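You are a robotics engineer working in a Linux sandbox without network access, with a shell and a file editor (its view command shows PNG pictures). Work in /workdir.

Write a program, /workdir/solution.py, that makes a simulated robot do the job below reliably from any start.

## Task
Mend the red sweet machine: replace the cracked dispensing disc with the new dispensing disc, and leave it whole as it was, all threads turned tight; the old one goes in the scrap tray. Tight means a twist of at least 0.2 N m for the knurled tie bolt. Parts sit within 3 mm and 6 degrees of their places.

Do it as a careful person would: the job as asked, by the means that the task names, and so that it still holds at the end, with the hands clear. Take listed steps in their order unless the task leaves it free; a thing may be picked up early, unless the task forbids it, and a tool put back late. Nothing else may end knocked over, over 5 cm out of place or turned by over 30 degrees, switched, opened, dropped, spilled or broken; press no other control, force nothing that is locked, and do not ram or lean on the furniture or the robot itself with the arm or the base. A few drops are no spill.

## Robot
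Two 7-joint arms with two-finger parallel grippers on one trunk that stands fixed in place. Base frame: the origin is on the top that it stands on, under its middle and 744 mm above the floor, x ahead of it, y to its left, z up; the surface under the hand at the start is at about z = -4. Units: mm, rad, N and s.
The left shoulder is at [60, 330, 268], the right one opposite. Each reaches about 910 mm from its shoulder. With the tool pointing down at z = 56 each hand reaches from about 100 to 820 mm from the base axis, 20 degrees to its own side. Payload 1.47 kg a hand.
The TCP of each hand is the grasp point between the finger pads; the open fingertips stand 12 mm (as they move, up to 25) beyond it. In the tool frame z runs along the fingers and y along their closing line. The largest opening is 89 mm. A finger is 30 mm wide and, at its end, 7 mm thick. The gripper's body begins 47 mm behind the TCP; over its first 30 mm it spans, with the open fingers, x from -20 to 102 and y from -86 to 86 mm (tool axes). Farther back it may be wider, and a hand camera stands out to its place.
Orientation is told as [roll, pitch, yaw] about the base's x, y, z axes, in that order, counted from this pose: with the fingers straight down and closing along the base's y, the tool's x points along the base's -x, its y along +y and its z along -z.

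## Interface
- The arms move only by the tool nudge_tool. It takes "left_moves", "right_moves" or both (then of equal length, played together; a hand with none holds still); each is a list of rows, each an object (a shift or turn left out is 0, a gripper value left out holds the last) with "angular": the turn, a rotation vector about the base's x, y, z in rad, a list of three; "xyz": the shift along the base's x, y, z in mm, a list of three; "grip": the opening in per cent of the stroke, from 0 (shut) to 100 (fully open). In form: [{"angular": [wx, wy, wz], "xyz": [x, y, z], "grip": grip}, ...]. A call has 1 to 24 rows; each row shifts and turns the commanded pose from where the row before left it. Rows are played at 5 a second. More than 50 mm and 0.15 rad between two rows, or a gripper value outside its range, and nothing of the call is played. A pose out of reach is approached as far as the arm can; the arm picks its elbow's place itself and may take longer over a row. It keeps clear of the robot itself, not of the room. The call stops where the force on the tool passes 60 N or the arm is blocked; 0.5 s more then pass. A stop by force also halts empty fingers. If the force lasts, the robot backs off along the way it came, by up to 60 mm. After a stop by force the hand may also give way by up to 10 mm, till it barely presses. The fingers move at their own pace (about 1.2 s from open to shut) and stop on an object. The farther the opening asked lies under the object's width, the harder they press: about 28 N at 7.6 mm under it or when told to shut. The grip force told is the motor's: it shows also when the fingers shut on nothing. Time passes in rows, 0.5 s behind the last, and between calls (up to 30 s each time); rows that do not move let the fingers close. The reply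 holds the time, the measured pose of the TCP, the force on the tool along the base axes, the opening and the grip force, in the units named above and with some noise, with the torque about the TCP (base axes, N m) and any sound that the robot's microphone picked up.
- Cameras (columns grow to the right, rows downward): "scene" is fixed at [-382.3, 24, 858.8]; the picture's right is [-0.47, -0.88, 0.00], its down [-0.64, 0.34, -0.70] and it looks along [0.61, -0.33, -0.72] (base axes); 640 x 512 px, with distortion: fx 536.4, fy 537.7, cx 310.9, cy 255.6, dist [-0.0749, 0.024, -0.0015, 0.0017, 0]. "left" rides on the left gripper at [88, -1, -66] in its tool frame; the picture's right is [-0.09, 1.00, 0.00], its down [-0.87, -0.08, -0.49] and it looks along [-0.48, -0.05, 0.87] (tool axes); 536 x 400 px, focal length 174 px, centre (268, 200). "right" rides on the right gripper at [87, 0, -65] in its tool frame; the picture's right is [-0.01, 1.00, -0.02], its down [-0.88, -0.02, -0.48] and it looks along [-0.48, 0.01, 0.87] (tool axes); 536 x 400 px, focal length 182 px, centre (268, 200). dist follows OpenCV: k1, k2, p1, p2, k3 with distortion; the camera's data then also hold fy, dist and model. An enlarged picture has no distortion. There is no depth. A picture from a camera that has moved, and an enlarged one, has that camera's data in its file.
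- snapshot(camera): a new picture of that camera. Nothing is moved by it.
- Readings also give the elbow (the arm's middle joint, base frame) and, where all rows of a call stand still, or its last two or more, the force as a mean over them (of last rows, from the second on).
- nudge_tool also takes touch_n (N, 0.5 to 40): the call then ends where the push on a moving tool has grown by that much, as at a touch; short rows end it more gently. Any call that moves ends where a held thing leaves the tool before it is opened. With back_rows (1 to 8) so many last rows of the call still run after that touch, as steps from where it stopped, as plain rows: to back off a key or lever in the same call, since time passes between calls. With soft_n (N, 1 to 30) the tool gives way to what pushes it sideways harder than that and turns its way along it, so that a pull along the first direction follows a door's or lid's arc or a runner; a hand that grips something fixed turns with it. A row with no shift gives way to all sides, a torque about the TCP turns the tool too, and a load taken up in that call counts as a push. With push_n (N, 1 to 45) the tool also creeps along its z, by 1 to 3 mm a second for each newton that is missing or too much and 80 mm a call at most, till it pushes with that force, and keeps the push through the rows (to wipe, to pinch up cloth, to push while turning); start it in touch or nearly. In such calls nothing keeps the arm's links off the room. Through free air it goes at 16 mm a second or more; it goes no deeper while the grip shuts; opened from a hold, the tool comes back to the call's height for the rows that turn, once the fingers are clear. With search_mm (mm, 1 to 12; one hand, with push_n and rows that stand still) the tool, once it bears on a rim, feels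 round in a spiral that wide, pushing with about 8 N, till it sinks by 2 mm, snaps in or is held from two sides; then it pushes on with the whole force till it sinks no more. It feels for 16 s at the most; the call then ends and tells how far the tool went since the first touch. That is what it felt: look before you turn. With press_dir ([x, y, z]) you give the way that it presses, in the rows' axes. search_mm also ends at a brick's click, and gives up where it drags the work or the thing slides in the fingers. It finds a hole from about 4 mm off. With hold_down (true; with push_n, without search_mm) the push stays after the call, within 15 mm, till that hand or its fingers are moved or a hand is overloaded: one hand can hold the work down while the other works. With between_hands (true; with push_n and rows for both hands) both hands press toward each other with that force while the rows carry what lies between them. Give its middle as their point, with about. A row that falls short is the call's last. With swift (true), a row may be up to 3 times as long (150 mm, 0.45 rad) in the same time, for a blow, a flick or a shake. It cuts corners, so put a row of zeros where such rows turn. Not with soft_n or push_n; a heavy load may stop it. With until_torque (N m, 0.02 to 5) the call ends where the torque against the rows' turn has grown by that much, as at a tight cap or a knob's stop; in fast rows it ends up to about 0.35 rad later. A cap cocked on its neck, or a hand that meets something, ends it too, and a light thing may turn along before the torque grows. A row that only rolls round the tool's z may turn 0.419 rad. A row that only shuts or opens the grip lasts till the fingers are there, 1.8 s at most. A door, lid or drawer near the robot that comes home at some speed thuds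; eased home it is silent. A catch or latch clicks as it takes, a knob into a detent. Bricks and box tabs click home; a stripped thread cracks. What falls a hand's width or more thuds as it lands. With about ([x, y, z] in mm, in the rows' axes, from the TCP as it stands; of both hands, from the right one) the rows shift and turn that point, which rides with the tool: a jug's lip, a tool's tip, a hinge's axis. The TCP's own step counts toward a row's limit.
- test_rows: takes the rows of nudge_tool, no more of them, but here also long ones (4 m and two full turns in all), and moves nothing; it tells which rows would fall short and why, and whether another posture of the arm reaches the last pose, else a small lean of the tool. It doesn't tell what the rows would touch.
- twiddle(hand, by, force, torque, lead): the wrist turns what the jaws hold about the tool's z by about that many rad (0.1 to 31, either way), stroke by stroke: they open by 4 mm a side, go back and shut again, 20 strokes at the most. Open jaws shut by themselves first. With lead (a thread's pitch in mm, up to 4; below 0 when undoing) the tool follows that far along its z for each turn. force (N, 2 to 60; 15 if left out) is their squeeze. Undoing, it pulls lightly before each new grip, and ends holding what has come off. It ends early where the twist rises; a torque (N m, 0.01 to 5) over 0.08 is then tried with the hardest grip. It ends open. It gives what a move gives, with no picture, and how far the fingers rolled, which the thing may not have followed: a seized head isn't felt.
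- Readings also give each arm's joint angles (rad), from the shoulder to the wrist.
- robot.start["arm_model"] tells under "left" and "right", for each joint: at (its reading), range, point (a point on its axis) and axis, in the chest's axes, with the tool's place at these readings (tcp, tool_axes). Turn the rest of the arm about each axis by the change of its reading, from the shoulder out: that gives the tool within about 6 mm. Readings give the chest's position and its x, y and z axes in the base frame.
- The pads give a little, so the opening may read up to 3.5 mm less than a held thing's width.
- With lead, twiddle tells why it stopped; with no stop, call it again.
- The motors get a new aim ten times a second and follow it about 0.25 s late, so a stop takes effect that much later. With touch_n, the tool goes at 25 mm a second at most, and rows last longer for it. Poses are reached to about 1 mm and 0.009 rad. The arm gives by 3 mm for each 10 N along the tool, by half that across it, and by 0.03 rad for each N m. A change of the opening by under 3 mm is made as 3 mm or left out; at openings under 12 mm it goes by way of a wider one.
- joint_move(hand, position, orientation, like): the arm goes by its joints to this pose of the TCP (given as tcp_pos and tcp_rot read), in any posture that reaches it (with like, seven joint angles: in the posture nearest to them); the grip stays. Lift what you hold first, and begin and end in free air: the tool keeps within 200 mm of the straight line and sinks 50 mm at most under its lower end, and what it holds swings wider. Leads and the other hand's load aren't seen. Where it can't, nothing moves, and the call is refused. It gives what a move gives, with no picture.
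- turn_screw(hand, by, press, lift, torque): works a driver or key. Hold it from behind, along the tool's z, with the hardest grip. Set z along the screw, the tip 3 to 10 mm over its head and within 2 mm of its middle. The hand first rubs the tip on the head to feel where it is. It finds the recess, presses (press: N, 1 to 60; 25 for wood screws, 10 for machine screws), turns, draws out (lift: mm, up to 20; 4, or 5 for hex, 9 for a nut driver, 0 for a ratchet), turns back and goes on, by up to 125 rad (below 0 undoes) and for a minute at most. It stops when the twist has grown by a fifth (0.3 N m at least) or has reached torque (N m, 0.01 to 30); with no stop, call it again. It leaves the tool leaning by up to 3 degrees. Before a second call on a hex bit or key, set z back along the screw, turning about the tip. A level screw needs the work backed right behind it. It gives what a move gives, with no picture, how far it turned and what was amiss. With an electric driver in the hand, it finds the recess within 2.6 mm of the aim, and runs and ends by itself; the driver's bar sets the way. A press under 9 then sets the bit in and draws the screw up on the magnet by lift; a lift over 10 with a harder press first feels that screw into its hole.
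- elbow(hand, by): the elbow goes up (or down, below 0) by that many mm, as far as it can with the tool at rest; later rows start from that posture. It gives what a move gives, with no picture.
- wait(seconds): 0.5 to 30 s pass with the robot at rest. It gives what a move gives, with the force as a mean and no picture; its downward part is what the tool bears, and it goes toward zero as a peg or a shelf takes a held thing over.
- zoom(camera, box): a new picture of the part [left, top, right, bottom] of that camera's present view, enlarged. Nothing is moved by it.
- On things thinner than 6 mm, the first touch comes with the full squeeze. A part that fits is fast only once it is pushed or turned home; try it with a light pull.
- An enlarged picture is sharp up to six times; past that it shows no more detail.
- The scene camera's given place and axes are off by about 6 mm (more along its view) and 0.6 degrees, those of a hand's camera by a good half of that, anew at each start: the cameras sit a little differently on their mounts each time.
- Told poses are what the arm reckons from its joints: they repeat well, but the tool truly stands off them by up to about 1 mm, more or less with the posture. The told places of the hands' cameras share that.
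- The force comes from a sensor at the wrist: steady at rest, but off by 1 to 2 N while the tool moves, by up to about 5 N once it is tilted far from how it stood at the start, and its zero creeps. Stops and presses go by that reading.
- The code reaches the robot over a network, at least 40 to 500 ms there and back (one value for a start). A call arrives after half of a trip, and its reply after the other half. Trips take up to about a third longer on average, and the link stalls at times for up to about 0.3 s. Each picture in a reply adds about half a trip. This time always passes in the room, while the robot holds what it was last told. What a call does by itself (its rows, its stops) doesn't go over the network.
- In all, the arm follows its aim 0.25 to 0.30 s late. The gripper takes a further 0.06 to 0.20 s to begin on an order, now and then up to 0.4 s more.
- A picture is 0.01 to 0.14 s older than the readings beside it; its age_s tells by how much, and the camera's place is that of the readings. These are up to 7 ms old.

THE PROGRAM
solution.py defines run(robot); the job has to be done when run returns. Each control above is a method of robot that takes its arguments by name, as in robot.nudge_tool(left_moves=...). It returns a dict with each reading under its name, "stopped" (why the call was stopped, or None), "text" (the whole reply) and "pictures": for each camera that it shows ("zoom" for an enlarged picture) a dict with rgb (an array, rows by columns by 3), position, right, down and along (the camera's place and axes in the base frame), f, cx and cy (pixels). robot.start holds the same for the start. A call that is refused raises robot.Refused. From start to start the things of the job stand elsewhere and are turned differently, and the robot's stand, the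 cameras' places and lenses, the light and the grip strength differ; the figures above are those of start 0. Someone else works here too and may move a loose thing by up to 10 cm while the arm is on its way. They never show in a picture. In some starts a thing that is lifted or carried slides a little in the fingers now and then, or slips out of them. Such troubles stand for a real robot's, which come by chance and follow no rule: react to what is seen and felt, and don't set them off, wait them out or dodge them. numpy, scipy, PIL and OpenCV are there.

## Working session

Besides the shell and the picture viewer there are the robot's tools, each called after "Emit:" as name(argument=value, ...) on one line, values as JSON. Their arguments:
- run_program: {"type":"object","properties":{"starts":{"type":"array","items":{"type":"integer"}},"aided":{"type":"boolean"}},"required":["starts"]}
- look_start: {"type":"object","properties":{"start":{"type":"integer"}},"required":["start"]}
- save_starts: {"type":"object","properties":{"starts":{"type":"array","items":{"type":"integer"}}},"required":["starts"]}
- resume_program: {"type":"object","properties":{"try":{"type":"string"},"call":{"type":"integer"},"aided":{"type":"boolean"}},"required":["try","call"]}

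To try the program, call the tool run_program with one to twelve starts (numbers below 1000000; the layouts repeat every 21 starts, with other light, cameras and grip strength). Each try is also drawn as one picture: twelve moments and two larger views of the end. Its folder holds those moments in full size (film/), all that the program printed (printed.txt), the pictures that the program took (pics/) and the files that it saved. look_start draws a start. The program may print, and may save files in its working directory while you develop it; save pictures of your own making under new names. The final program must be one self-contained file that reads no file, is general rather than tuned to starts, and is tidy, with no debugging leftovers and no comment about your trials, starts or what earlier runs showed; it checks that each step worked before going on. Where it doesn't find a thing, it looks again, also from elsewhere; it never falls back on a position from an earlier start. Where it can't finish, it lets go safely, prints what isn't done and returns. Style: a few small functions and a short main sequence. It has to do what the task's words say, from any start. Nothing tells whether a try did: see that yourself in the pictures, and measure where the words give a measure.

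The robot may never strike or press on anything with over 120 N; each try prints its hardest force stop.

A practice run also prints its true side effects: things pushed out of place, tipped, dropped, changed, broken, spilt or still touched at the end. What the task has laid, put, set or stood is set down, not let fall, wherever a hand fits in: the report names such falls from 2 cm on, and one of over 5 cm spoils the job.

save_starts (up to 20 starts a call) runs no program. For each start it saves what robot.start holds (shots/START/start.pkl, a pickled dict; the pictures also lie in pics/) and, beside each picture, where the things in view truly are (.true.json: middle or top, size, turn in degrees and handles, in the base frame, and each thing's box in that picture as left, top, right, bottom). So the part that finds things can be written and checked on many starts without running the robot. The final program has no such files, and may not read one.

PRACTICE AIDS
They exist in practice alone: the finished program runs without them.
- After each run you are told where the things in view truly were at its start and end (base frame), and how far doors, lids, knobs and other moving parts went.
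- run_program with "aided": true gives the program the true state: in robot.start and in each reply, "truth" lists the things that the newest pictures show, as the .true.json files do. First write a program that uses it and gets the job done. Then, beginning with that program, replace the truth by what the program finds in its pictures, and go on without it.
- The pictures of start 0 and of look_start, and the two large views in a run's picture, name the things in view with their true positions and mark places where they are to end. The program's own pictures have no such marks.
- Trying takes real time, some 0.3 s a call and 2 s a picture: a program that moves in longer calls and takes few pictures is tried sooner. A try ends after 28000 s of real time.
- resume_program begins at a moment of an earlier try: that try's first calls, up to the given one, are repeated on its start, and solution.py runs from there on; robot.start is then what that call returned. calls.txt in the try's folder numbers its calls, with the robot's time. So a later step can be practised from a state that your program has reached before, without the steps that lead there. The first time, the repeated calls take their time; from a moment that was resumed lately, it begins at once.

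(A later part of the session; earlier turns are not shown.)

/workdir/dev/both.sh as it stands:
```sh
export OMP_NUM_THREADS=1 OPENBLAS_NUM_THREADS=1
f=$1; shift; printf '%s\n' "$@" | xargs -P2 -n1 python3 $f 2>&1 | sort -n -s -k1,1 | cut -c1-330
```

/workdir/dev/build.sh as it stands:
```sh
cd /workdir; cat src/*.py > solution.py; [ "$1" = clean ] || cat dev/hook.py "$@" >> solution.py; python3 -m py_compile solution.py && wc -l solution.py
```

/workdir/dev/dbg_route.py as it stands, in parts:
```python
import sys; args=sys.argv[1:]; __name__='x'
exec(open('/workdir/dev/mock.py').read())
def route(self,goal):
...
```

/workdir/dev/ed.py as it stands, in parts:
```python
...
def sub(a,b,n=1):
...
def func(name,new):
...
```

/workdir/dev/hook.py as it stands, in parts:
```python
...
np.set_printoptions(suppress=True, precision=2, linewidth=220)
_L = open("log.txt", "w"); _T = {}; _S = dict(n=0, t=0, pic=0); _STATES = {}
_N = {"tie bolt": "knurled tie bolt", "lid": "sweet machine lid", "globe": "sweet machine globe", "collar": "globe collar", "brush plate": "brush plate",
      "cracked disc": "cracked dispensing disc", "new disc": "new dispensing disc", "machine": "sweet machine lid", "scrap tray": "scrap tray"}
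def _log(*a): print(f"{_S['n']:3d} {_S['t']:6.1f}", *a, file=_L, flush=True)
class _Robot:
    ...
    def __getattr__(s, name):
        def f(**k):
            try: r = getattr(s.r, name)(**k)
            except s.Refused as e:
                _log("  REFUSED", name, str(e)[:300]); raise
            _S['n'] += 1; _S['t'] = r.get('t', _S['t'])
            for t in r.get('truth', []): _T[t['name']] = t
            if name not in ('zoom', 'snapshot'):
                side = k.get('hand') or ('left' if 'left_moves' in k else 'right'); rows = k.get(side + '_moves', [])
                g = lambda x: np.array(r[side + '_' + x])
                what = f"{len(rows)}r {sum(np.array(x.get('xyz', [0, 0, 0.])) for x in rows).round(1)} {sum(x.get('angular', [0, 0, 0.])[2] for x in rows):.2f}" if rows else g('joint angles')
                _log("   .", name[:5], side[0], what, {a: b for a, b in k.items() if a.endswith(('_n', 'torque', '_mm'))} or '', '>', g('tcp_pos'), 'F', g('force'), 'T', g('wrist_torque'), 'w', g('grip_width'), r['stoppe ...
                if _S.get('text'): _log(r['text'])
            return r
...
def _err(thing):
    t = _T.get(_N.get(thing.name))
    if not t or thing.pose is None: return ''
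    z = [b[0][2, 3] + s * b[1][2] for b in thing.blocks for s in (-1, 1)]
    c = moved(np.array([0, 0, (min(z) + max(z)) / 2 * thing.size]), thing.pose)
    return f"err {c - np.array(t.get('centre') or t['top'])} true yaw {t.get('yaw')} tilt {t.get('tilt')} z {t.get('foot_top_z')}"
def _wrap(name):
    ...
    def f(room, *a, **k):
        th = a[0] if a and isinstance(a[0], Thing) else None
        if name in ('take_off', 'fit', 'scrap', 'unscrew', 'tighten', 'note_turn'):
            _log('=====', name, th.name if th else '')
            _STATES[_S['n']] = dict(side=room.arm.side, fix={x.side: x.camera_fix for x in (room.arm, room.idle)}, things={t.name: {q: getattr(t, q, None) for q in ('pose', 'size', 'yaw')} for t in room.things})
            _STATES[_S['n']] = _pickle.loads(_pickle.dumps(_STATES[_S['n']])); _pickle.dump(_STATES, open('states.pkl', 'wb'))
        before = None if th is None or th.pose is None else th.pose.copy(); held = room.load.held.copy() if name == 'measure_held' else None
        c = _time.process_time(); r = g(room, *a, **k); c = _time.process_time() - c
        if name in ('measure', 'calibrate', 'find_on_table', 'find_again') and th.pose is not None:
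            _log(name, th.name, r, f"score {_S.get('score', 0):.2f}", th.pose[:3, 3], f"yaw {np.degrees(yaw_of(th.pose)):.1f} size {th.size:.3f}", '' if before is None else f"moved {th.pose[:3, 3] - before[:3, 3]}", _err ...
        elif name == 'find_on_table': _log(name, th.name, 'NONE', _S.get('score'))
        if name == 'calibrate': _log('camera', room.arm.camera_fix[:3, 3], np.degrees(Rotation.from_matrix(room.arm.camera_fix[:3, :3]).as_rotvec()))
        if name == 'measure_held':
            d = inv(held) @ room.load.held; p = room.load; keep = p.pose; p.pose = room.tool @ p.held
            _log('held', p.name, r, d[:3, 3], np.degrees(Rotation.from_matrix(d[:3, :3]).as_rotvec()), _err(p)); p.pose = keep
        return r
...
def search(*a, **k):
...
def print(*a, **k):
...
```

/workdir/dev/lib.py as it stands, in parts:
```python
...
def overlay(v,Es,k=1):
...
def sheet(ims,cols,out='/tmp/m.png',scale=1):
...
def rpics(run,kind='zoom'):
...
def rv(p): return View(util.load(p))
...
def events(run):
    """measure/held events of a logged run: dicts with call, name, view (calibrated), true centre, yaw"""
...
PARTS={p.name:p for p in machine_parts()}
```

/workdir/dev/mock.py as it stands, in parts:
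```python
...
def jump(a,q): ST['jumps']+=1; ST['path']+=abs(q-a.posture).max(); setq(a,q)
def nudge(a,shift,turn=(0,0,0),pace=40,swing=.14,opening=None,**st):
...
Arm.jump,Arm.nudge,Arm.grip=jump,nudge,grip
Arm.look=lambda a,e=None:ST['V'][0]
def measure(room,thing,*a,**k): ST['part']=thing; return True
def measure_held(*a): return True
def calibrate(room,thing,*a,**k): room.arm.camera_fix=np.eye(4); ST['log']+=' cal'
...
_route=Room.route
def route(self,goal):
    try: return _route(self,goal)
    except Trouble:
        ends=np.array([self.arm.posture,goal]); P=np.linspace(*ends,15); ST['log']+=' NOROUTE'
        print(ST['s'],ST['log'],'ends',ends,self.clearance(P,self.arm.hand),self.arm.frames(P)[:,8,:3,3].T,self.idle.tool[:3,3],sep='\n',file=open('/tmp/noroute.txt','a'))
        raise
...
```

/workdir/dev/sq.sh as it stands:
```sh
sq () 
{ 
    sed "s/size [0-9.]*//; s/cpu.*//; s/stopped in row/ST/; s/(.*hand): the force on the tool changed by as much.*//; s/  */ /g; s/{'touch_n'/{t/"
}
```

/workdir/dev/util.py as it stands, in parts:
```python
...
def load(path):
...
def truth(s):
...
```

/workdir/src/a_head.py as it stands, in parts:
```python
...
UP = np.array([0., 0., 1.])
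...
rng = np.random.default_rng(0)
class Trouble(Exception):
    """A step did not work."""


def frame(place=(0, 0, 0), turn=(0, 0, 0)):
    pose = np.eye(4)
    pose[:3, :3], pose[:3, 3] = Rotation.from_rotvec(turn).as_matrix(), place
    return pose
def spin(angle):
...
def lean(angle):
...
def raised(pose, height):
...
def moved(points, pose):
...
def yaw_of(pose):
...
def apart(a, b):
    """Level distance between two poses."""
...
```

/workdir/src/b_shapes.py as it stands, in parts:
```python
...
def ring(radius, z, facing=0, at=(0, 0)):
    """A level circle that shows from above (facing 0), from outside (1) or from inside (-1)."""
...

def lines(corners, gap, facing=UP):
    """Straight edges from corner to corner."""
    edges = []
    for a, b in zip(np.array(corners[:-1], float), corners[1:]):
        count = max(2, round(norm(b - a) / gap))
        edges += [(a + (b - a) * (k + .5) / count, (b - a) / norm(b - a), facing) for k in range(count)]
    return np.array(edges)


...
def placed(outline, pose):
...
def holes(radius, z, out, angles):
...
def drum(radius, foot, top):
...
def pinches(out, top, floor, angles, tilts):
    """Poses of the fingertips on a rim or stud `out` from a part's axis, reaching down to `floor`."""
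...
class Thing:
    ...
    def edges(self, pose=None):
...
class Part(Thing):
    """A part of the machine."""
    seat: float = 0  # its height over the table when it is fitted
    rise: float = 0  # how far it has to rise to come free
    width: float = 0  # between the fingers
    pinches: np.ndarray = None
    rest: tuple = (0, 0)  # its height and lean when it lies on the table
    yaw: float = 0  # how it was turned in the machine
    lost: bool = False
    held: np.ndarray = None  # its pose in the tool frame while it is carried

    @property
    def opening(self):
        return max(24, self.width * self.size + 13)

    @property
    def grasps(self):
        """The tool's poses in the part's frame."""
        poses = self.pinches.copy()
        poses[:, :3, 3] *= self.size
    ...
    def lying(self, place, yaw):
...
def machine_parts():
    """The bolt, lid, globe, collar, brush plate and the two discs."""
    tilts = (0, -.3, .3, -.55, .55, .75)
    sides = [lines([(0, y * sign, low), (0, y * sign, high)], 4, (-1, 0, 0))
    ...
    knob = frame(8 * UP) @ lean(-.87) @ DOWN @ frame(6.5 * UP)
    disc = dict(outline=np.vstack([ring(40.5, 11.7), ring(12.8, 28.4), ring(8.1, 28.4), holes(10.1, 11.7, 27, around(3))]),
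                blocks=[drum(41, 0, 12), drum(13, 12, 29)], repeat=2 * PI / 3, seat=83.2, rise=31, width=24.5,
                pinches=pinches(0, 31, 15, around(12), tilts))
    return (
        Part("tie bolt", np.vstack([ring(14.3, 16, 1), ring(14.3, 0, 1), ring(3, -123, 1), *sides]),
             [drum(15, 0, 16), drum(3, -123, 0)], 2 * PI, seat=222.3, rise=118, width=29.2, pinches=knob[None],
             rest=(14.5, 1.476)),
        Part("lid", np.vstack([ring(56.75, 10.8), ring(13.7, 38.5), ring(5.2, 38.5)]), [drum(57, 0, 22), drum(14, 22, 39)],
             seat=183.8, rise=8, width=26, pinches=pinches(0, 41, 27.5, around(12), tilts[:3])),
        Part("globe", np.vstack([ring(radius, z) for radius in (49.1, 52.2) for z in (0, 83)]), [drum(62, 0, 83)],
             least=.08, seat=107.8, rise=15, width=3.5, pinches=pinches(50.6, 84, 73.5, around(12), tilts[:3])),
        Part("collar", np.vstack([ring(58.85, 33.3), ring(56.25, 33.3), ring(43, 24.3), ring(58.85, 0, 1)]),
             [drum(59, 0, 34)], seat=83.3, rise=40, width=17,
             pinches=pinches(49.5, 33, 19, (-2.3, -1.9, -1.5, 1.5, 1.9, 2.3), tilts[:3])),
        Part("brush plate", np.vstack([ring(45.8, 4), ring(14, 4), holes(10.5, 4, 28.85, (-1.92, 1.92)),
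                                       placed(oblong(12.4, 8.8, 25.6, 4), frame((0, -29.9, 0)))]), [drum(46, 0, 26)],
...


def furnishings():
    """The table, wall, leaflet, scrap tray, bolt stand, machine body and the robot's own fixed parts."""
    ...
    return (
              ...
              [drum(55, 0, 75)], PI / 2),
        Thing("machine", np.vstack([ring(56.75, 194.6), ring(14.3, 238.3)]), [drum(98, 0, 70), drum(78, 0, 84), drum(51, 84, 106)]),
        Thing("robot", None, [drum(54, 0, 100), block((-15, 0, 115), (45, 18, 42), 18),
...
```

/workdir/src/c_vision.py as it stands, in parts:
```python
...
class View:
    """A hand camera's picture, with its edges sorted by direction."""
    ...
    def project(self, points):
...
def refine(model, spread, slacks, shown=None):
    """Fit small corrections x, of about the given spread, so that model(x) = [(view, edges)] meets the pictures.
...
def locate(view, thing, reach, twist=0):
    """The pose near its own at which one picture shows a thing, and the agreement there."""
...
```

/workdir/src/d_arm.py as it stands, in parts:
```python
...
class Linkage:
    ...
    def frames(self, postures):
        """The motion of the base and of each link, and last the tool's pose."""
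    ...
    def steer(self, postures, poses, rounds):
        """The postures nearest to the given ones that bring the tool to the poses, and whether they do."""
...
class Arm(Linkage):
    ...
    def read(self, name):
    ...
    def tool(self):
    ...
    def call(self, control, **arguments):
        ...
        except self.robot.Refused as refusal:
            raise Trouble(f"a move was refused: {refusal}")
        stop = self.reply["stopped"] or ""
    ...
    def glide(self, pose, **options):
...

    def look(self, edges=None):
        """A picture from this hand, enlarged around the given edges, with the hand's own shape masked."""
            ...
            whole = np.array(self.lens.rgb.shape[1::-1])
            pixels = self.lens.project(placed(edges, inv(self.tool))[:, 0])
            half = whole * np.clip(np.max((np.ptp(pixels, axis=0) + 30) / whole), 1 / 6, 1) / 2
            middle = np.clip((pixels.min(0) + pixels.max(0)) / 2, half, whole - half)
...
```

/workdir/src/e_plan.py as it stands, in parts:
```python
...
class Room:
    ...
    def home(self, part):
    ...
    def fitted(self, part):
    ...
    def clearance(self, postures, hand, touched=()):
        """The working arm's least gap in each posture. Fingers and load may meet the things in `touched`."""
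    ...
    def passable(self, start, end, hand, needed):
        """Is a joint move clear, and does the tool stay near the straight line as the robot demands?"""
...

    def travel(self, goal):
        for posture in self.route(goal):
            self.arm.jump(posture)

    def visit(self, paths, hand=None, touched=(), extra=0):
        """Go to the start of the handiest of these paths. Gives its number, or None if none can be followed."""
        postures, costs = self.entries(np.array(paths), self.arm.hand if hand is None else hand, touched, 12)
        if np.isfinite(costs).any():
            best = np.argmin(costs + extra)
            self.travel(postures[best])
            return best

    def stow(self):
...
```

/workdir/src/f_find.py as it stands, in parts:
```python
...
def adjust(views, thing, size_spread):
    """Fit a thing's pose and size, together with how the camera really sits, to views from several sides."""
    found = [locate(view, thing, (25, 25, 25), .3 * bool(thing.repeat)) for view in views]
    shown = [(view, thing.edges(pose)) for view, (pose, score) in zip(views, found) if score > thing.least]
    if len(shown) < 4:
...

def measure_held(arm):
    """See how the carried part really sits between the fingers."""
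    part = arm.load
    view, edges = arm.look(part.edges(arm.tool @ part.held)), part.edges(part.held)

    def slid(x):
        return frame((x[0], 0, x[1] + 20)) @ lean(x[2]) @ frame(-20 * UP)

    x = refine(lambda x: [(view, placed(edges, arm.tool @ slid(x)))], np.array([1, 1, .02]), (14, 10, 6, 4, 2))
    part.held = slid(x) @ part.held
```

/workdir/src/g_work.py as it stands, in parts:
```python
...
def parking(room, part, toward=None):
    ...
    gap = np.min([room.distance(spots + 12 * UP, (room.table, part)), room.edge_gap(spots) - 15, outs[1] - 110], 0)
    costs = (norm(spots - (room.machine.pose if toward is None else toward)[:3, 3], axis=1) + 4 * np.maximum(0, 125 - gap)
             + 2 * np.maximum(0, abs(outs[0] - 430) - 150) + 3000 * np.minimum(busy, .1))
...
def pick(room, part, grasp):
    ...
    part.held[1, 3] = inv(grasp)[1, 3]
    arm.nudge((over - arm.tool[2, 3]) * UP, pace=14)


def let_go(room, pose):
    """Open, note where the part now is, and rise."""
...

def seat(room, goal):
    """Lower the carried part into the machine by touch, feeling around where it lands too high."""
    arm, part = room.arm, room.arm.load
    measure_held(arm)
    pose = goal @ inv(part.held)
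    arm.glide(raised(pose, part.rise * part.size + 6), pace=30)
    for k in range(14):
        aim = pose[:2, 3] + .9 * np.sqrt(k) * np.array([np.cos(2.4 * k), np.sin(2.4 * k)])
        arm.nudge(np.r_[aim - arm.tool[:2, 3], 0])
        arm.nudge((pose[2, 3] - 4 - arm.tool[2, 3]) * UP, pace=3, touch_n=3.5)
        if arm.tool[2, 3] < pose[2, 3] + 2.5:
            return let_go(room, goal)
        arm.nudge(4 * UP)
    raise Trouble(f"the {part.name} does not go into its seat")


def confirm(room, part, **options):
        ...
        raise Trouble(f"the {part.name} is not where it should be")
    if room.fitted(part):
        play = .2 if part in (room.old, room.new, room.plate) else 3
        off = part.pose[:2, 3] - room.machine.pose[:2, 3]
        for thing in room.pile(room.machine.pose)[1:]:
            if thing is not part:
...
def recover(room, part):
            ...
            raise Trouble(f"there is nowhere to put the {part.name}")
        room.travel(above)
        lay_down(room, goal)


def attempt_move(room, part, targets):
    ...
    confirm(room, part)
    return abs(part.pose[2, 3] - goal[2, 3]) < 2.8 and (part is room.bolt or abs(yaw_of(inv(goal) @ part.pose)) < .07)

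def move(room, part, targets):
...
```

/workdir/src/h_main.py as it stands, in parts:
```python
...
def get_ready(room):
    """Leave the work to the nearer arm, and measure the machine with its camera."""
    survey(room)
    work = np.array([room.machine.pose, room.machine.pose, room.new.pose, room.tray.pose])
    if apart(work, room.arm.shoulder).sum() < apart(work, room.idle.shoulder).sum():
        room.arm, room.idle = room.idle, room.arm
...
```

View /tmp/m.png

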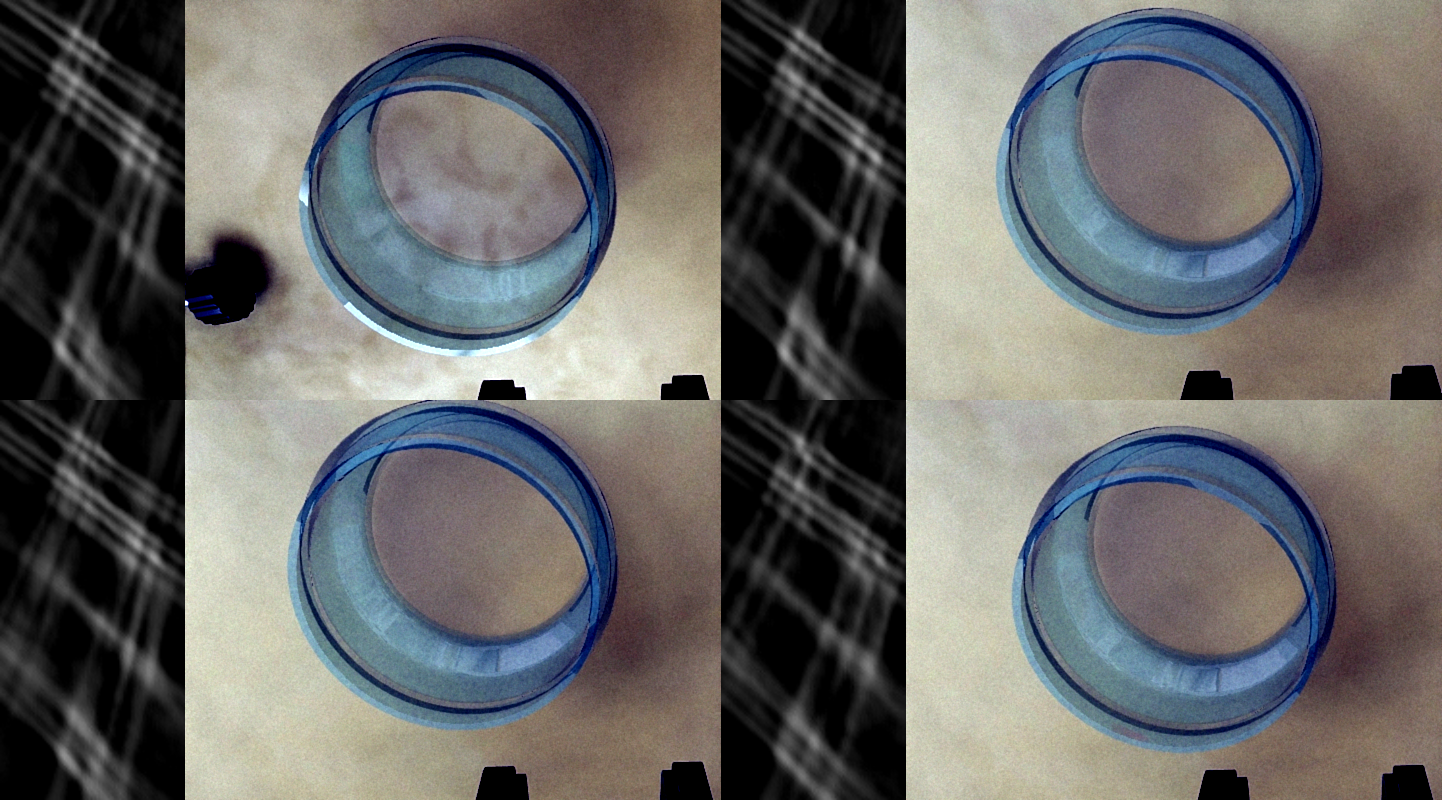

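```bash
cd /workdir; python3 - <<'EOF'
import sys; sys.path.insert(0,'dev'); import util
for s in (0,5,10,1,2,3):
    T=util.truth(s); print(s,[(n.split()[-1],T[n]['size']) for n in ('sweet machine globe','globe collar','sweet machine lid','knurled tie bolt','brush plate','cracked dispensing disc')])
EOF
source dev/sq.sh; awk '($1>=98 && $1<=109) || ($1>=403 && $1<=416)' runs/015_start0/log.txt | sq | cut -c1-170 | grep -v joint
```

```text
0 [('globe', [117.0, 114.0, 79.0]), ('collar', [109.0, 109.0, 32.0]), ('lid', [104.0, 104.0, 36.0]), ('bolt', [28.0, 28.0, 132.0]), ('plate', [85.0, 85.0, 24.0]), ('disc', [75.0, 75.0, 27.0])]
5 [('globe', [117.0, 114.0, 79.0]), ('collar', [109.0, 109.0, 32.0]), ('lid', [104.0, 104.0, 36.0]), ('bolt', [28.0, 28.0, 132.0]), ('plate', [85.0, 85.0, 24.0]), ('disc', [75.0, 75.0, 27.0])]
10 [('globe', [123.0, 120.0, 83.0]), ('collar', [115.0, 115.0, 33.0]), ('lid', [110.0, 110.0, 38.0]), ('bolt', [29.0, 29.0, 139.0]), ('plate', [90.0, 90.0, 25.0]), ('disc', [79.0, 79.0, 28.0])]
1 [('globe', [128.0, 125.0, 87.0]), ('collar', [120.0, 120.0, 35.0]), ('lid', [114.0, 114.0, 40.0]), ('bolt', [31.0, 31.0, 145.0]), ('plate', [94.0, 94.0, 27.0]), ('disc', [82.0, 82.0, 30.0])]
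2 [('globe', [127.0, 124.0, 86.0]), ('collar', [119.0, 119.0, 34.0]), ('lid', [113.0, 113.0, 39.0]), ('bolt', [30.0, 30.0, 143.0]), ('plate', [93.0, 93.0, 26.0]), ('disc', [82.0, 82.0, 29.0])]
3 [('globe', [124.0, 121.0, 84.0]), ('collar', [116.0, 116.0, 33.0]), ('lid', [110.0, 110.0, 38.0]), ('bolt', [30.0, 30.0, 140.0]), ('plate', [90.0, 90.0, 26.0]), ('disc', [80.0, 80.0, 29.0])]
 98 199.0 measure globe True score 0.24 [ 187.09 -153.56 102.23] yaw -0.0 moved [1.73 8.19 5.93] err [3.09 6.44 3.94] true yaw -45.0 tilt 0 z [98.0, 177.0] 
 99 201.0 . nudge r 3r [ 2.1 8.7 -86.9] 0.00 > [ 234.7 -153.3 217.6] F [-0.6 0.1 0. ] T [-0.02 -0.08 -0.01] w 24.0 
100 202.9 . nudge r 6r [ -0.4 -0.3 -22.1] 0.00 {t: 4} > [ 233.5 -152.7 195.2] F [-0.2 0.1 0. ] T [-0.02 -0.03 -0.01] w 24.0 
101 204.4 . nudge r 1r [0. 0. 0.] 0.00 > [ 234.4 -152.8 196.3] F [ 0.5 -1.6 2.5] T [-0.02 -0.04 0.09] w 4.8 
102 206.7 . nudge r 8r [ 0. 0. 108.1] 0.00 > [ 233.7 -153.4 303. ] F [-0.2 -0.1 -0.7] T [ 0.01 -0.06 -0.01] w 4.8 
105 212.8 . nudge r 4r [ 0.6 -0.4 -101. ] 0.01 > [ 540.2 -455.7 103.3] F [-0.2 0. -0.6] T [-0.02 -0.05 0. ] w 4.8 
106 214.6 . nudge r 9r [ 0. 0. -26.] 0.00 {t: 3} > [ 539.8 -455.7 94.6] F [-0.1 -0.2 -0.5] T [ 0.02 -0.05 0. ] w 4.8 ST 5 
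107 215.9 . nudge r 1r [0. 0. 0.] 0.00 > [ 539.9 -455.9 94.7] F [-0.2 -0.1 0. ] T [ 0.01 -0.04 -0.01] w 24.0 
108 217.3 . nudge r 4r [ 0. 0. 115.] 0.00 > [ 539.7 -455.6 210.4] F [-0.4 0.3 0. ] T [-0.03 -0.06 -0.02] w 24.0 
109 217.3 measure globe True score 0.39 [ 508.62 -422.83 -1.14] yaw -45.0 moved [ 2.71 -1.18 3.08] err [5.62 3.17 2.56] true yaw -94.0 tilt 0 z [-4.0, 75.0] 
109 217.3 ===== note_turn brush plate
403 622.8 measure globe True score 0.37 [ 500.28 -419.51 0.01] yaw -45.0 moved [-8.34 3.32 1.15] err [-2.72 6.49 3.71] true yaw -94.0 tilt 0 z [-4.0, 75.0] 
404 624.8 . nudge r 3r [ -8.4 3.5 -92. ] 0.00 > [ 533.8 -386.4 115.2] F [ 0. 0.2 -0.1] T [-0.02 -0.01 -0.01] w 24.4 
405 626.6 . nudge r 6r [ -0.2 0.3 -21.9] -0.01 {t: 4} > [ 533.8 -385.5 93.5] F [ 0.2 0.3 -0.1] T [-0.03 0.01 0. ] w 24.4 
406 628.1 . nudge r 1r [0. 0. 0.] 0.00 > [ 533.7 -385.5 93.4] F [ 0. 0.3 -0.2] T [-0.01 0. 0. ] w 4.0 
407 630.6 . nudge r 9r [ 0. 0. 113.9] 0.00 > [ 533.8 -386.2 207.2] F [ 0.1 0.3 -0.6] T [-0.02 -0.02 -0.01] w 4.0 
410 633.9 held globe None [-0.14 -0.01 -1.88] [ 0. 0.05 -0. ] err [1.5 0.03 1.7 ] true yaw -57.0 tilt 1 z [206.0, 287.0]
411 635.7 . nudge r 4r [ 0.1 0.7 -93. ] 0.00 > [ 189.3 -111.7 211.4] F [ 0.2 0.2 -0.5] T [-0.01 0.01 -0.01] w 4.0 
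412 636.6 . nudge r 1r [-0.9 -0.3 0. ] 0.00 > [ 188. -111.2 211.6] F [ 0.2 0.3 -0.7] T [0. 0.02 0. ] w 4.0 
413 638.6 . nudge r 9r [ 0. 0. -24.] 0.00 {t: 3.5} > [ 188.3 -111.1 200.2] F [0.2 0.3 0. ] T [-0.06 0.06 0. ] w 4.3 ST 7 
414 639.5 . nudge r 1r [0. 0. 4.] 0.00 > [ 187.7 -111.8 204.3] F [ 0.1 0.1 -0.8] T [ 0. 0. -0.01] w 4.0 
415 640.4 . nudge r 1r [0.1 0.5 0. ] 0.00 > [ 187.7 -111.9 204.2] F [ 0.2 0.2 -0.8] T [-0.01 0.01 -0.01] w 4.0 
416 641.6 . nudge r 6r [ 0. 0. -16.6] 0.00 {t: 3.5} > [ 188.2 -111. 201.8] F [ 0.2 0.2 -0.2] T [-0.03 0.06 0. ] w 4.3 ST 3 
```

```bash
cd /workdir; cat > /tmp/a.py <<'EOF'
exec(open('/workdir/dev/lib.py').read())
D=[]
for a,b,rgb,f,c,pose,p,z in pickle.load(open('/tmp/glob.pkl','rb')):
    v=View(dict(rgb=rgb,f=f,cx=c[0],cy=c[1],position=pose[:3,3],right=pose[:3,0],down=pose[:3,1],along=pose[:3,2])); D.append((a,b,v,p,z))
G=PARTS['globe']
mods=[[(51,83,0),(54,83,0),(51,0,0)],[(51,83,0),(54,83,0),(54,71,1),(51,71,-1),(61.5,54,0),(51,0,-1),(51,12,1),(61.5,29,1)],[(51,83,0),(54,83,0),(54,71,0),(51,71,0),(61.5,54,0),(58.5,54,0),(51,0,0),(51,12,0),(61.5,29,0)]]
for s,c,v,p,sz in D:
    o=''
    for m in mods:
        G.outline=np.vstack([ring(*r) for r in m]); G.size=sz; G.pose=frame(p+(2,-3,0))
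        P,sc=locate(v,G,(10,10,5)); o+=f'{P[:3,3]-p} {sc:.2f} '.ljust(30)
    print(s,c,int(p[2]>20),o)
EOF
python3 /tmp/a.py
```

```text
0 98 1 [0.19 0.55 0.61] 0.26         [0.24 0.52 0.63] 0.28         [0.27 0.48 0.6 ] 0.27         
0 109 0 [-0.78  0.6  -0.83] 0.40      [-0.74  0.6  -0.78] 0.40      [-0.67  0.59 -0.71] 0.36      
0 403 0 [-0.66  0.05  0.22] 0.36      [-0.6   0.05  0.22] 0.37      [-0.64  0.1   0.26] 0.35      
0 462 0 [-0.85  0.05 -0.02] 0.37      [-0.82  0.12  0.09] 0.37      [-0.85  0.12  0.11] 0.34      
0 521 0 [-1.2  -0.22 -0.58] 0.38      [-1.2  -0.2  -0.55] 0.38      [-1.22 -0.15 -0.51] 0.35      
0 534 1 [-0.35 -0.73 -0.18] 0.30      [-0.36 -0.66 -0.05] 0.32      [-0.36 -0.64  0.  ] 0.31      
0 536 1 [-0.32 -0.83 -0.06] 0.30      [-0.31 -0.78  0.04] 0.32      [-0.35 -0.76  0.05] 0.31      
0 594 0 [-0.63  0.4  -0.34] 0.37      [-0.6   0.46 -0.22] 0.37      [-0.59  0.56 -0.15] 0.34      
0 653 0 [-0.28 -0.05  0.03] 0.37      [-0.28 -0.04  0.06] 0.37      [-0.29  0.01  0.07] 0.34      
0 660 0 [-1.69  1.98 -0.55] 0.37      [-1.62  1.69 -0.99] 0.22      [-1.53  1.46 -1.42] 0.29      
0 665 0 [-0.13 -0.03 -0.28] 0.34      [-0.17  0.07 -0.16] 0.35      [-0.18  0.05 -0.22] 0.32      
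0 667 0 [-0.91  0.39 -0.23] 0.37      [-0.9   0.43 -0.18] 0.37      [-0.93  0.5  -0.09] 0.34      
0 712 1 [-0.52 -1.17 -0.21] 0.31      [-0.54 -1.1  -0.11] 0.33      [-0.57 -1.06 -0.02] 0.32      
5 92 1 [ 9.36  0.39 -0.2 ] 0.25      [-1.32 -0.08  0.1 ] 0.25      [-1.37 -0.1   0.09] 0.23      
5 102 0 [ 0.24 -1.6   0.17] 0.32      [ 0.31 -1.59  0.28] 0.33      [ 0.3  -1.53  0.33] 0.29      
5 344 0 [ 0.16 -1.61 -0.04] 0.34      [ 0.22 -1.61  0.1 ] 0.35      [ 0.2  -1.58  0.12] 0.31      
5 351 0 [ 0.2  -1.51  0.05] 0.35      [ 0.26 -1.55  0.15] 0.35      [ 0.27 -1.54  0.17] 0.30      
5 358 0 [-0.01 -2.03  0.16] 0.35      [ 0.02 -2.07  0.19] 0.35      [ 0.08 -2.04  0.3 ] 0.31      
5 365 0 [-0.28 -1.49  0.15] 0.35      [-0.31 -1.58  0.09] 0.35      [-0.24 -1.54  0.18] 0.32      
10 91 1 [  5.83 -10.13  -0.5 ] 0.29   [-0.54  1.17  0.15] 0.33      [-0.53  1.05  0.22] 0.29      
10 101 0 [-1.57  1.11  0.21] 0.39      [-1.41  1.02  0.38] 0.37      [-1.13  0.83  0.66] 0.34      
```

```bash
cd /workdir; cat > /tmp/a.py <<'EOF'
exec(open('/workdir/dev/lib.py').read())
ims=[];B=PARTS['tie bolt']
for s,p,sz in ((0,(184,-159,-4),.946),(5,(162,162,-5),.946),(10,(305,-67,-9),1.),(2,(418,-202,-3),1.03)):
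    M=furnishings()[5]; M.pose=frame(p); M.size=sz
    fx=adjust([rv(f) for f in rpics(f'015_start{s}')[:5]],M,0)
    for e in events(f'015_start{s}'):
        if e['name']=='tie bolt' and e.get('tilt',0)>60:
            v=e['view']; v.pose=v.raw@fx; B.size=sz; B.pose=B.lying(np.r_[e['pos'][:2],p[2]],e['yaw']); P,sc=locate(v,B,(8,8,5),.2); P0,sc0=locate(v,B,(8,8,0),.2)
            print(s,P[:3,3]-P0[:3,3],sc,sc0); im=overlay(v,[B.edges(P0)],2); q=v.project(B.edges(P0)[:,0])*2; a=np.maximum(0,q.min(0)-40).astype(int); b=(q.max(0)+40).astype(int); ims.append(im[a[1]:b[1],a[0]:b[0]])
sheet(ims,4)
EOF
python3 /tmp/a.py
```

```text
0 [-0.19  0.13 -3.07] 0.3851531481230131 0.36501375577783074
5 [ 0.13 -0.13 -4.4 ] 0.3903638289329854 0.3605263004911707
10 [-0.09  0.14 -1.89] 0.3454799139371482 0.33755536938226355
2 [ 0.11  0.05 -1.5 ] 0.43338344579047344 0.4257012111075381
```

View /tmp/m.png

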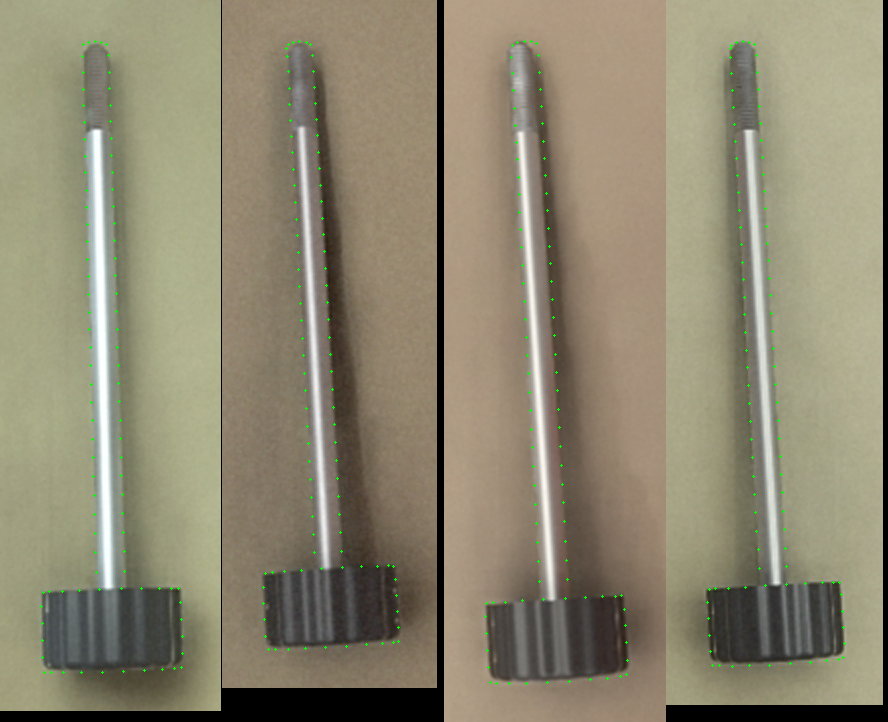

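```bash
cd /workdir; python3 - <<'EOF'
import sys; sys.path.insert(0,'dev')
from ed import *
sub('''    """A step did not work."""
''','''    """A step did not work."""


class Refusal(Trouble):
    """The robot would not make a move."""
''')
sub('raise Trouble(f"a move was refused','raise Refusal(f"a move was refused')
sub('np.vstack([ring(14.3, 16, 1), ring(14.3, 0, 1), ring(3, -123, 1), *sides])','np.vstack([rings((14.3, 16), (14.3, 16, 1), (14.3, 0, 1), (3, -103.5, 1), (2.2, -122.6, 1)), *sides])')
sub('''def lines(corners''','''def rings(*circles):
    return np.vstack([ring(*circle) for circle in circles])


def lines(corners''')
sub('np.vstack([ring(40.5, 11.7), ring(12.8, 28.4), ring(8.1, 28.4), holes(','np.vstack([rings((40.5, 11.7), (12.8, 28.4), (8.1, 28.4)), holes(')
sub('np.vstack([ring(56.75, 10.8), ring(13.7, 38.5), ring(5.2, 38.5)])','rings((56.75, 10.8), (13.7, 38.5), (5.2, 38.5))')
sub('''np.vstack([ring(radius, z) for radius in (49.1, 52.2) for z in (0, 83)]), [drum(62, 0, 83)],
             least=.08, seat=107.8, rise=15, width=3.5, pinches=pinches(50.6,''','''rings((51, 83), (54, 83), (54, 71, 1), (51, 71, -1), (61.5, 54), (61.5, 29, 1), (51, 12, 1), (51, 0, -1)),
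             [drum(62, 0, 83)], least=.15, seat=107.8, rise=15, width=3.8, pinches=pinches(51.6,''')
sub('np.vstack([ring(58.85, 33.3), ring(56.25, 33.3), ring(43, 24.3), ring(58.85, 0, 1)])','rings((58.85, 33.3), (56.25, 33.3), (43, 24.3), (58.85, 0, 1))')
sub('[ring(45.8, 4), ring(14, 4), holes','[rings((45.8, 4), (14, 4)), holes')
sub('np.vstack([ring(56.75, 194.6), ring(14.3, 238.3)])','rings((56.75, 194.6), (14.3, 238.3))')
sub('def look(self, edges=None):','def look(self, edges=None, margin=0):')
sub('''            pixels = self.lens.project(placed(edges, inv(self.tool))[:, 0])
''','''            points = np.vstack([edges[:, 0] + margin * way for way in np.r_[np.eye(3), -np.eye(3)]])
            pixels = self.lens.project(moved(points, inv(self.tool)))
''')
sub('(np.ptp(pixels, axis=0) + 30)','(np.ptp(pixels, axis=0) + 16)')
func('locate','''
def locate(view, edges, reach, twist):
    """The shift and turn, within bounds, that bring edges to where one picture shows them, and the agreement there."""
    middle = (edges[:, 0].min(0) + edges[:, 0].max(0)) / 2
    edges, guess, reach = placed(edges, frame(-middle)), np.r_[middle, 0, 1], np.r_[reach, twist, 0]
    best, score = search([view], edges, guess - reach, guess + reach, 2, .8)
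    x = best[:4] + refine(lambda x: [(view, placed(edges, frame(best[:3] + x[:3]) @ spin(best[3] + x[3])))],
                          reach[:4] / 5, (4, 3, 2))
    return frame(x[:3]) @ spin(x[3]) @ frame(-middle), score
''')
sub('''locate(view, thing, (25, 25, 25), .3 * bool(thing.repeat)) for view in views]
    shown = [(view, thing.edges(pose)) for view, (pose, score) in''','''locate(view, thing.edges(), (25, 25, 25), .3 * bool(thing.repeat)) for view in views]
    shown = [(view, thing.edges(change @ thing.pose)) for view, (change, score) in''')
func('measure','''
def measure(room, thing, reach=12, twist=.25):
    """Look closely at a thing where it is thought to be, and correct its pose. False if it isn't there."""
    edges, depth = thing.edges(), 5
    if thing is room.bolt:  # its shaft may be hidden, and it is too thin to tell its distance
        edges, depth = edges[edges[:, 0, 2] > thing.pose[2, 3] - 16 * (not room.fitted(thing))], 0
    change, score = locate(room.arm.look(edges, reach), edges, (reach, reach, depth), twist * bool(thing.repeat))
    if score > thing.least:
        thing.pose = change @ thing.pose
    return score > thing.least
''')
func('measure_held','''
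def measure_held(arm):
    """See how the carried part sits between the fingers: the change against what is believed."""
    part = arm.load
    view, edges = arm.look(part.edges(arm.tool @ part.held), 8), part.edges(part.held)

    def slid(x):
        return frame(x[:3] + 20 * UP) @ lean(x[3]) @ frame(-20 * UP)

    return slid(refine(lambda x: [(view, placed(edges, arm.tool @ slid(x)))], np.array([1, 1, 1, .02]), (14, 10, 6, 4, 2)))
''')
func('route','''
    def route(self, goal, stride):
        """Postures, at most `stride` apart, that lead the working arm clear of everything to the goal."""
        arm, hand = self.arm, self.arm.hand
        ends = np.array([arm.posture, goal])
        for count, spread, needed in ((0, 0, 15), (150, .3, 15), (300, .5, 12), (300, .4, 6), (600, .8, 6), (600, .6, 1)):
            needed = min(needed, self.clearance(ends, hand).min() - 2)
            nodes = np.vstack([ends, self.waypoints(ends, count, spread)]) if count else ends
            nodes = nodes[self.clearance(nodes, hand) > needed]
            lengths = norm((nodes[:, None] - nodes) * (1, 1.5, 1, 1, .7, .7, .3), axis=2) + .5
            lengths[lengths > stride], sound = np.inf, set()
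            for _ in range(300):
                before, way = dijkstra(lengths, indices=1, return_predecessors=True)[1], [0]
                while before[way[-1]] >= 0:
                    way.append(before[way[-1]])
                legs = set(zip(way, way[1:]))
                for a, b in legs - sound:
                    if self.passable(nodes[a], nodes[b], hand, needed):
                        sound.add((a, b))
                    else:
                        lengths[a, b] = lengths[b, a] = np.inf
                if legs <= sound:
                    break
            if legs and legs <= sound:
                return nodes[way[1:]]
        raise Trouble("no clear way was found for the arm")

    def waypoints(self, ends, count, spread):
        """Random postures around the way between two, in which a load keeps about the lean that it has at either end."""
        postures = np.linspace(*ends, count) + rng.normal(0, spread, (count, 7))
        poses, level = self.arm.frames(postures)[:, 8], np.repeat(self.arm.frames(ends)[:, 8], count // 2, 0)
        for pose, like in zip(poses, level):
            pose[:3, :3] = (spin(yaw_of(pose) - yaw_of(like)) @ like)[:3, :3]
        return self.arm.steer(postures, poses, 2)[0] if self.arm.load and spread < .6 else postures
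''')
func('travel','''
    def travel(self, goal):
        """Go to a posture, in shorter legs where the robot refuses the long ones."""
        for stride in 9, 2.5, 2, 2, 1.7:
            try:
                for posture in self.route(goal, stride):
                    self.arm.jump(posture)
                return
            except Refusal:
                continue
        raise Trouble("the robot refuses every way that was tried")
''')
sub('4 * np.maximum(0, 125 - gap)','4 * np.maximum(0, 110 - gap)')
sub('''    arm.nudge((over - arm.tool[2, 3]) * UP, pace=14)
''','''    part.seen = measure_held(arm)
    arm.nudge((over - arm.tool[2, 3]) * UP, pace=14)
''')
sub('''    held: np.ndarray = None  # its pose in the tool frame while it is carried
''','''    held: np.ndarray = None  # its pose in the tool frame while it is carried
    seen: np.ndarray = None  # how far off that the camera showed it when it was taken
''')
func('seat','''
def seat(room, goal):
    """Lower the carried part into the machine by touch, feeling around where it lands too high."""
    arm, part = room.arm, room.arm.load
    pose = goal @ inv(part.held)
    arm.glide(raised(pose, part.rise * part.size + 6), pace=30)
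    for k in range(16):
        aim = pose[:2, 3] + .7 * np.sqrt(k) * np.array([np.cos(2.4 * k), np.sin(2.4 * k)])
        arm.nudge(np.r_[aim - arm.tool[:2, 3], 0])
        arm.nudge((pose[2, 3] - 5 - arm.tool[2, 3]) * UP, pace=2, touch_n=3)
        if arm.tool[2, 3] < pose[2, 3] + 3.5:
            return let_go(room, goal)
        arm.nudge(3 * UP)
    raise Trouble(f"the {part.name} does not go into its seat")
''')
sub('''    room.travel(above)
    if apart(goal''','''    room.travel(above)
    part.held = inv(part.seen) @ measure_held(room.arm) @ part.held
    if apart(goal''')
sub('''    if room.fitted(part):
        play = .2 if part in (room.old, room.new, room.plate) else 3
        off = part.pose[:2, 3] - room.machine.pose[:2, 3]
''','''    if room.fitted(part) and abs(part.pose[2, 3] - room.home(part)[2, 3]) < 4:
        off = part.pose[:2, 3] - room.machine.pose[:2, 3]
        play = min(.6, norm(off) / 2) if part in (room.old, room.new, room.plate) else 4
''')
sub('abs(part.pose[2, 3] - goal[2, 3]) < 2.8','abs(part.pose[2, 3] - goal[2, 3]) < 3.5')
sub('''    if apart(work, room.arm.shoulder).sum() < apart(work, room.idle.shoulder).sum():''','''    if abs(apart(work, room.arm.shoulder) - 400).sum() < abs(apart(work, room.idle.shoulder) - 400).sum():''')
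sub("Leave the work to the nearer arm","Leave the work to the handier arm")
s=open('dev/hook.py').read()
s=s.replace("""d = inv(held) @ room.load.held; p = room.load; keep = p.pose; p.pose = room.tool @ p.held
            _log('held', p.name, r, d[:3, 3], np.degrees(Rotation.from_matrix(d[:3, :3]).as_rotvec()), _err(p)); p.pose = keep""","""d = inv(held) @ r @ held; p = room.load; keep = p.pose; p.pose = room.tool @ p.held; R = p.pose[:3, :3]
            _log('held', p.name, None, R @ d[:3, 3], np.degrees(Rotation.from_matrix(r[:3, :3]).as_rotvec())[1:2], _err(p)); p.pose = keep
            _HELD[_S['n']] = dict(name=p.name, tool=room.tool, held=held, size=p.size, w=float(room.read('grip_width')), truth=_T.get(_N[p.name]), fix=room.camera_fix); _pickle.dump(_HELD, open('held.pkl', 'wb'))""")
s=s.replace("_STATES = {}","_STATES = {}; _HELD = {}")
s=s.replace("_log('=====', name, th.name if th else '')","_log('=====', name, th.name if th else '')")
s=s.replace("if _S.get('text'): _log(r['text'])","if 'until_torque' in k: _log('   . TEXT', [l for l in r['text'].split('\\n') if not l.startswith(('left_', 'right_', 'chest', 't:'))])")
s=s.replace("""    z = [b[0][2, 3]""","""    if thing.name == 'machine': return f"err {thing.pose[:3, 3] - [*t['centre'][:2], _T.get('sweet machine body', t)['foot_top_z'][0]]} size {_T.get('knurled tie bolt', t)['size'][2] / 139.2:.3f}"
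    z = [b[0][2, 3]""")
open('dev/hook.py','w').write(s)
s=open('dev/mock.py').read()
s=s.replace("def measure_held(*a): return True","def measure_held(*a): return np.eye(4)").replace("lambda a,e=None:","lambda *a:").replace("def route(self,goal):","def route(self,goal,*a):").replace("_route(self,goal)","_route(self,goal,*a)")
open('dev/mock.py','w').write(s)
EOF
cat > dev/limit.py <<'EOF'
_attempt = attempt_move; _C = dict(n=0)
def attempt_move(*a):
    _C['n'] += 1
    if _S['n'] > 520 or _C['n'] > 19: raise RuntimeError('budget')
    return _attempt(*a)
EOF
bash dev/build.sh dev/limit.py; bash dev/both.sh dev/mock.py 51 52 59 44
```

```text
1186 solution.py
Trying again: no clear way was found for the arm.
44  cal knob5.8 R:tie-50 R:lid0 R:glo0 R:col0 R:bru0 R:cra0 R:new0 R:bru0 R:col0 R:glo0 R:lid0 R:tie-50 knob-5.8 | jumps 36 rad 45 cpu 22
51  cal knob5.8 L:tie-50 L:lid0 L:glo0 L:col0 L:bru0 L:cra0 L:new0 L:bru0 L:col0 L:glo0 L:lid0 L:tie-50 knob-5.8 | jumps 36 rad 29 cpu 22
52  cal knob5.8 R:tie-50 R:lid0 R:glo0 R:col0 R:bru0 R:cra0 R:new0 R:bru0 R:col0 R:glo0 R:lid0 R:tie-50 knob-5.8 | jumps 42 rad 43 cpu 30
59  NO-leaflet cal knob1.5 L:tie-50 L:lid0 L:glo0 L:col0 L:bru17 NOROUTE L:bru17 NOROUTE FAIL no clear way was found for the arm | jumps 27 rad 22 cpu 37
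```

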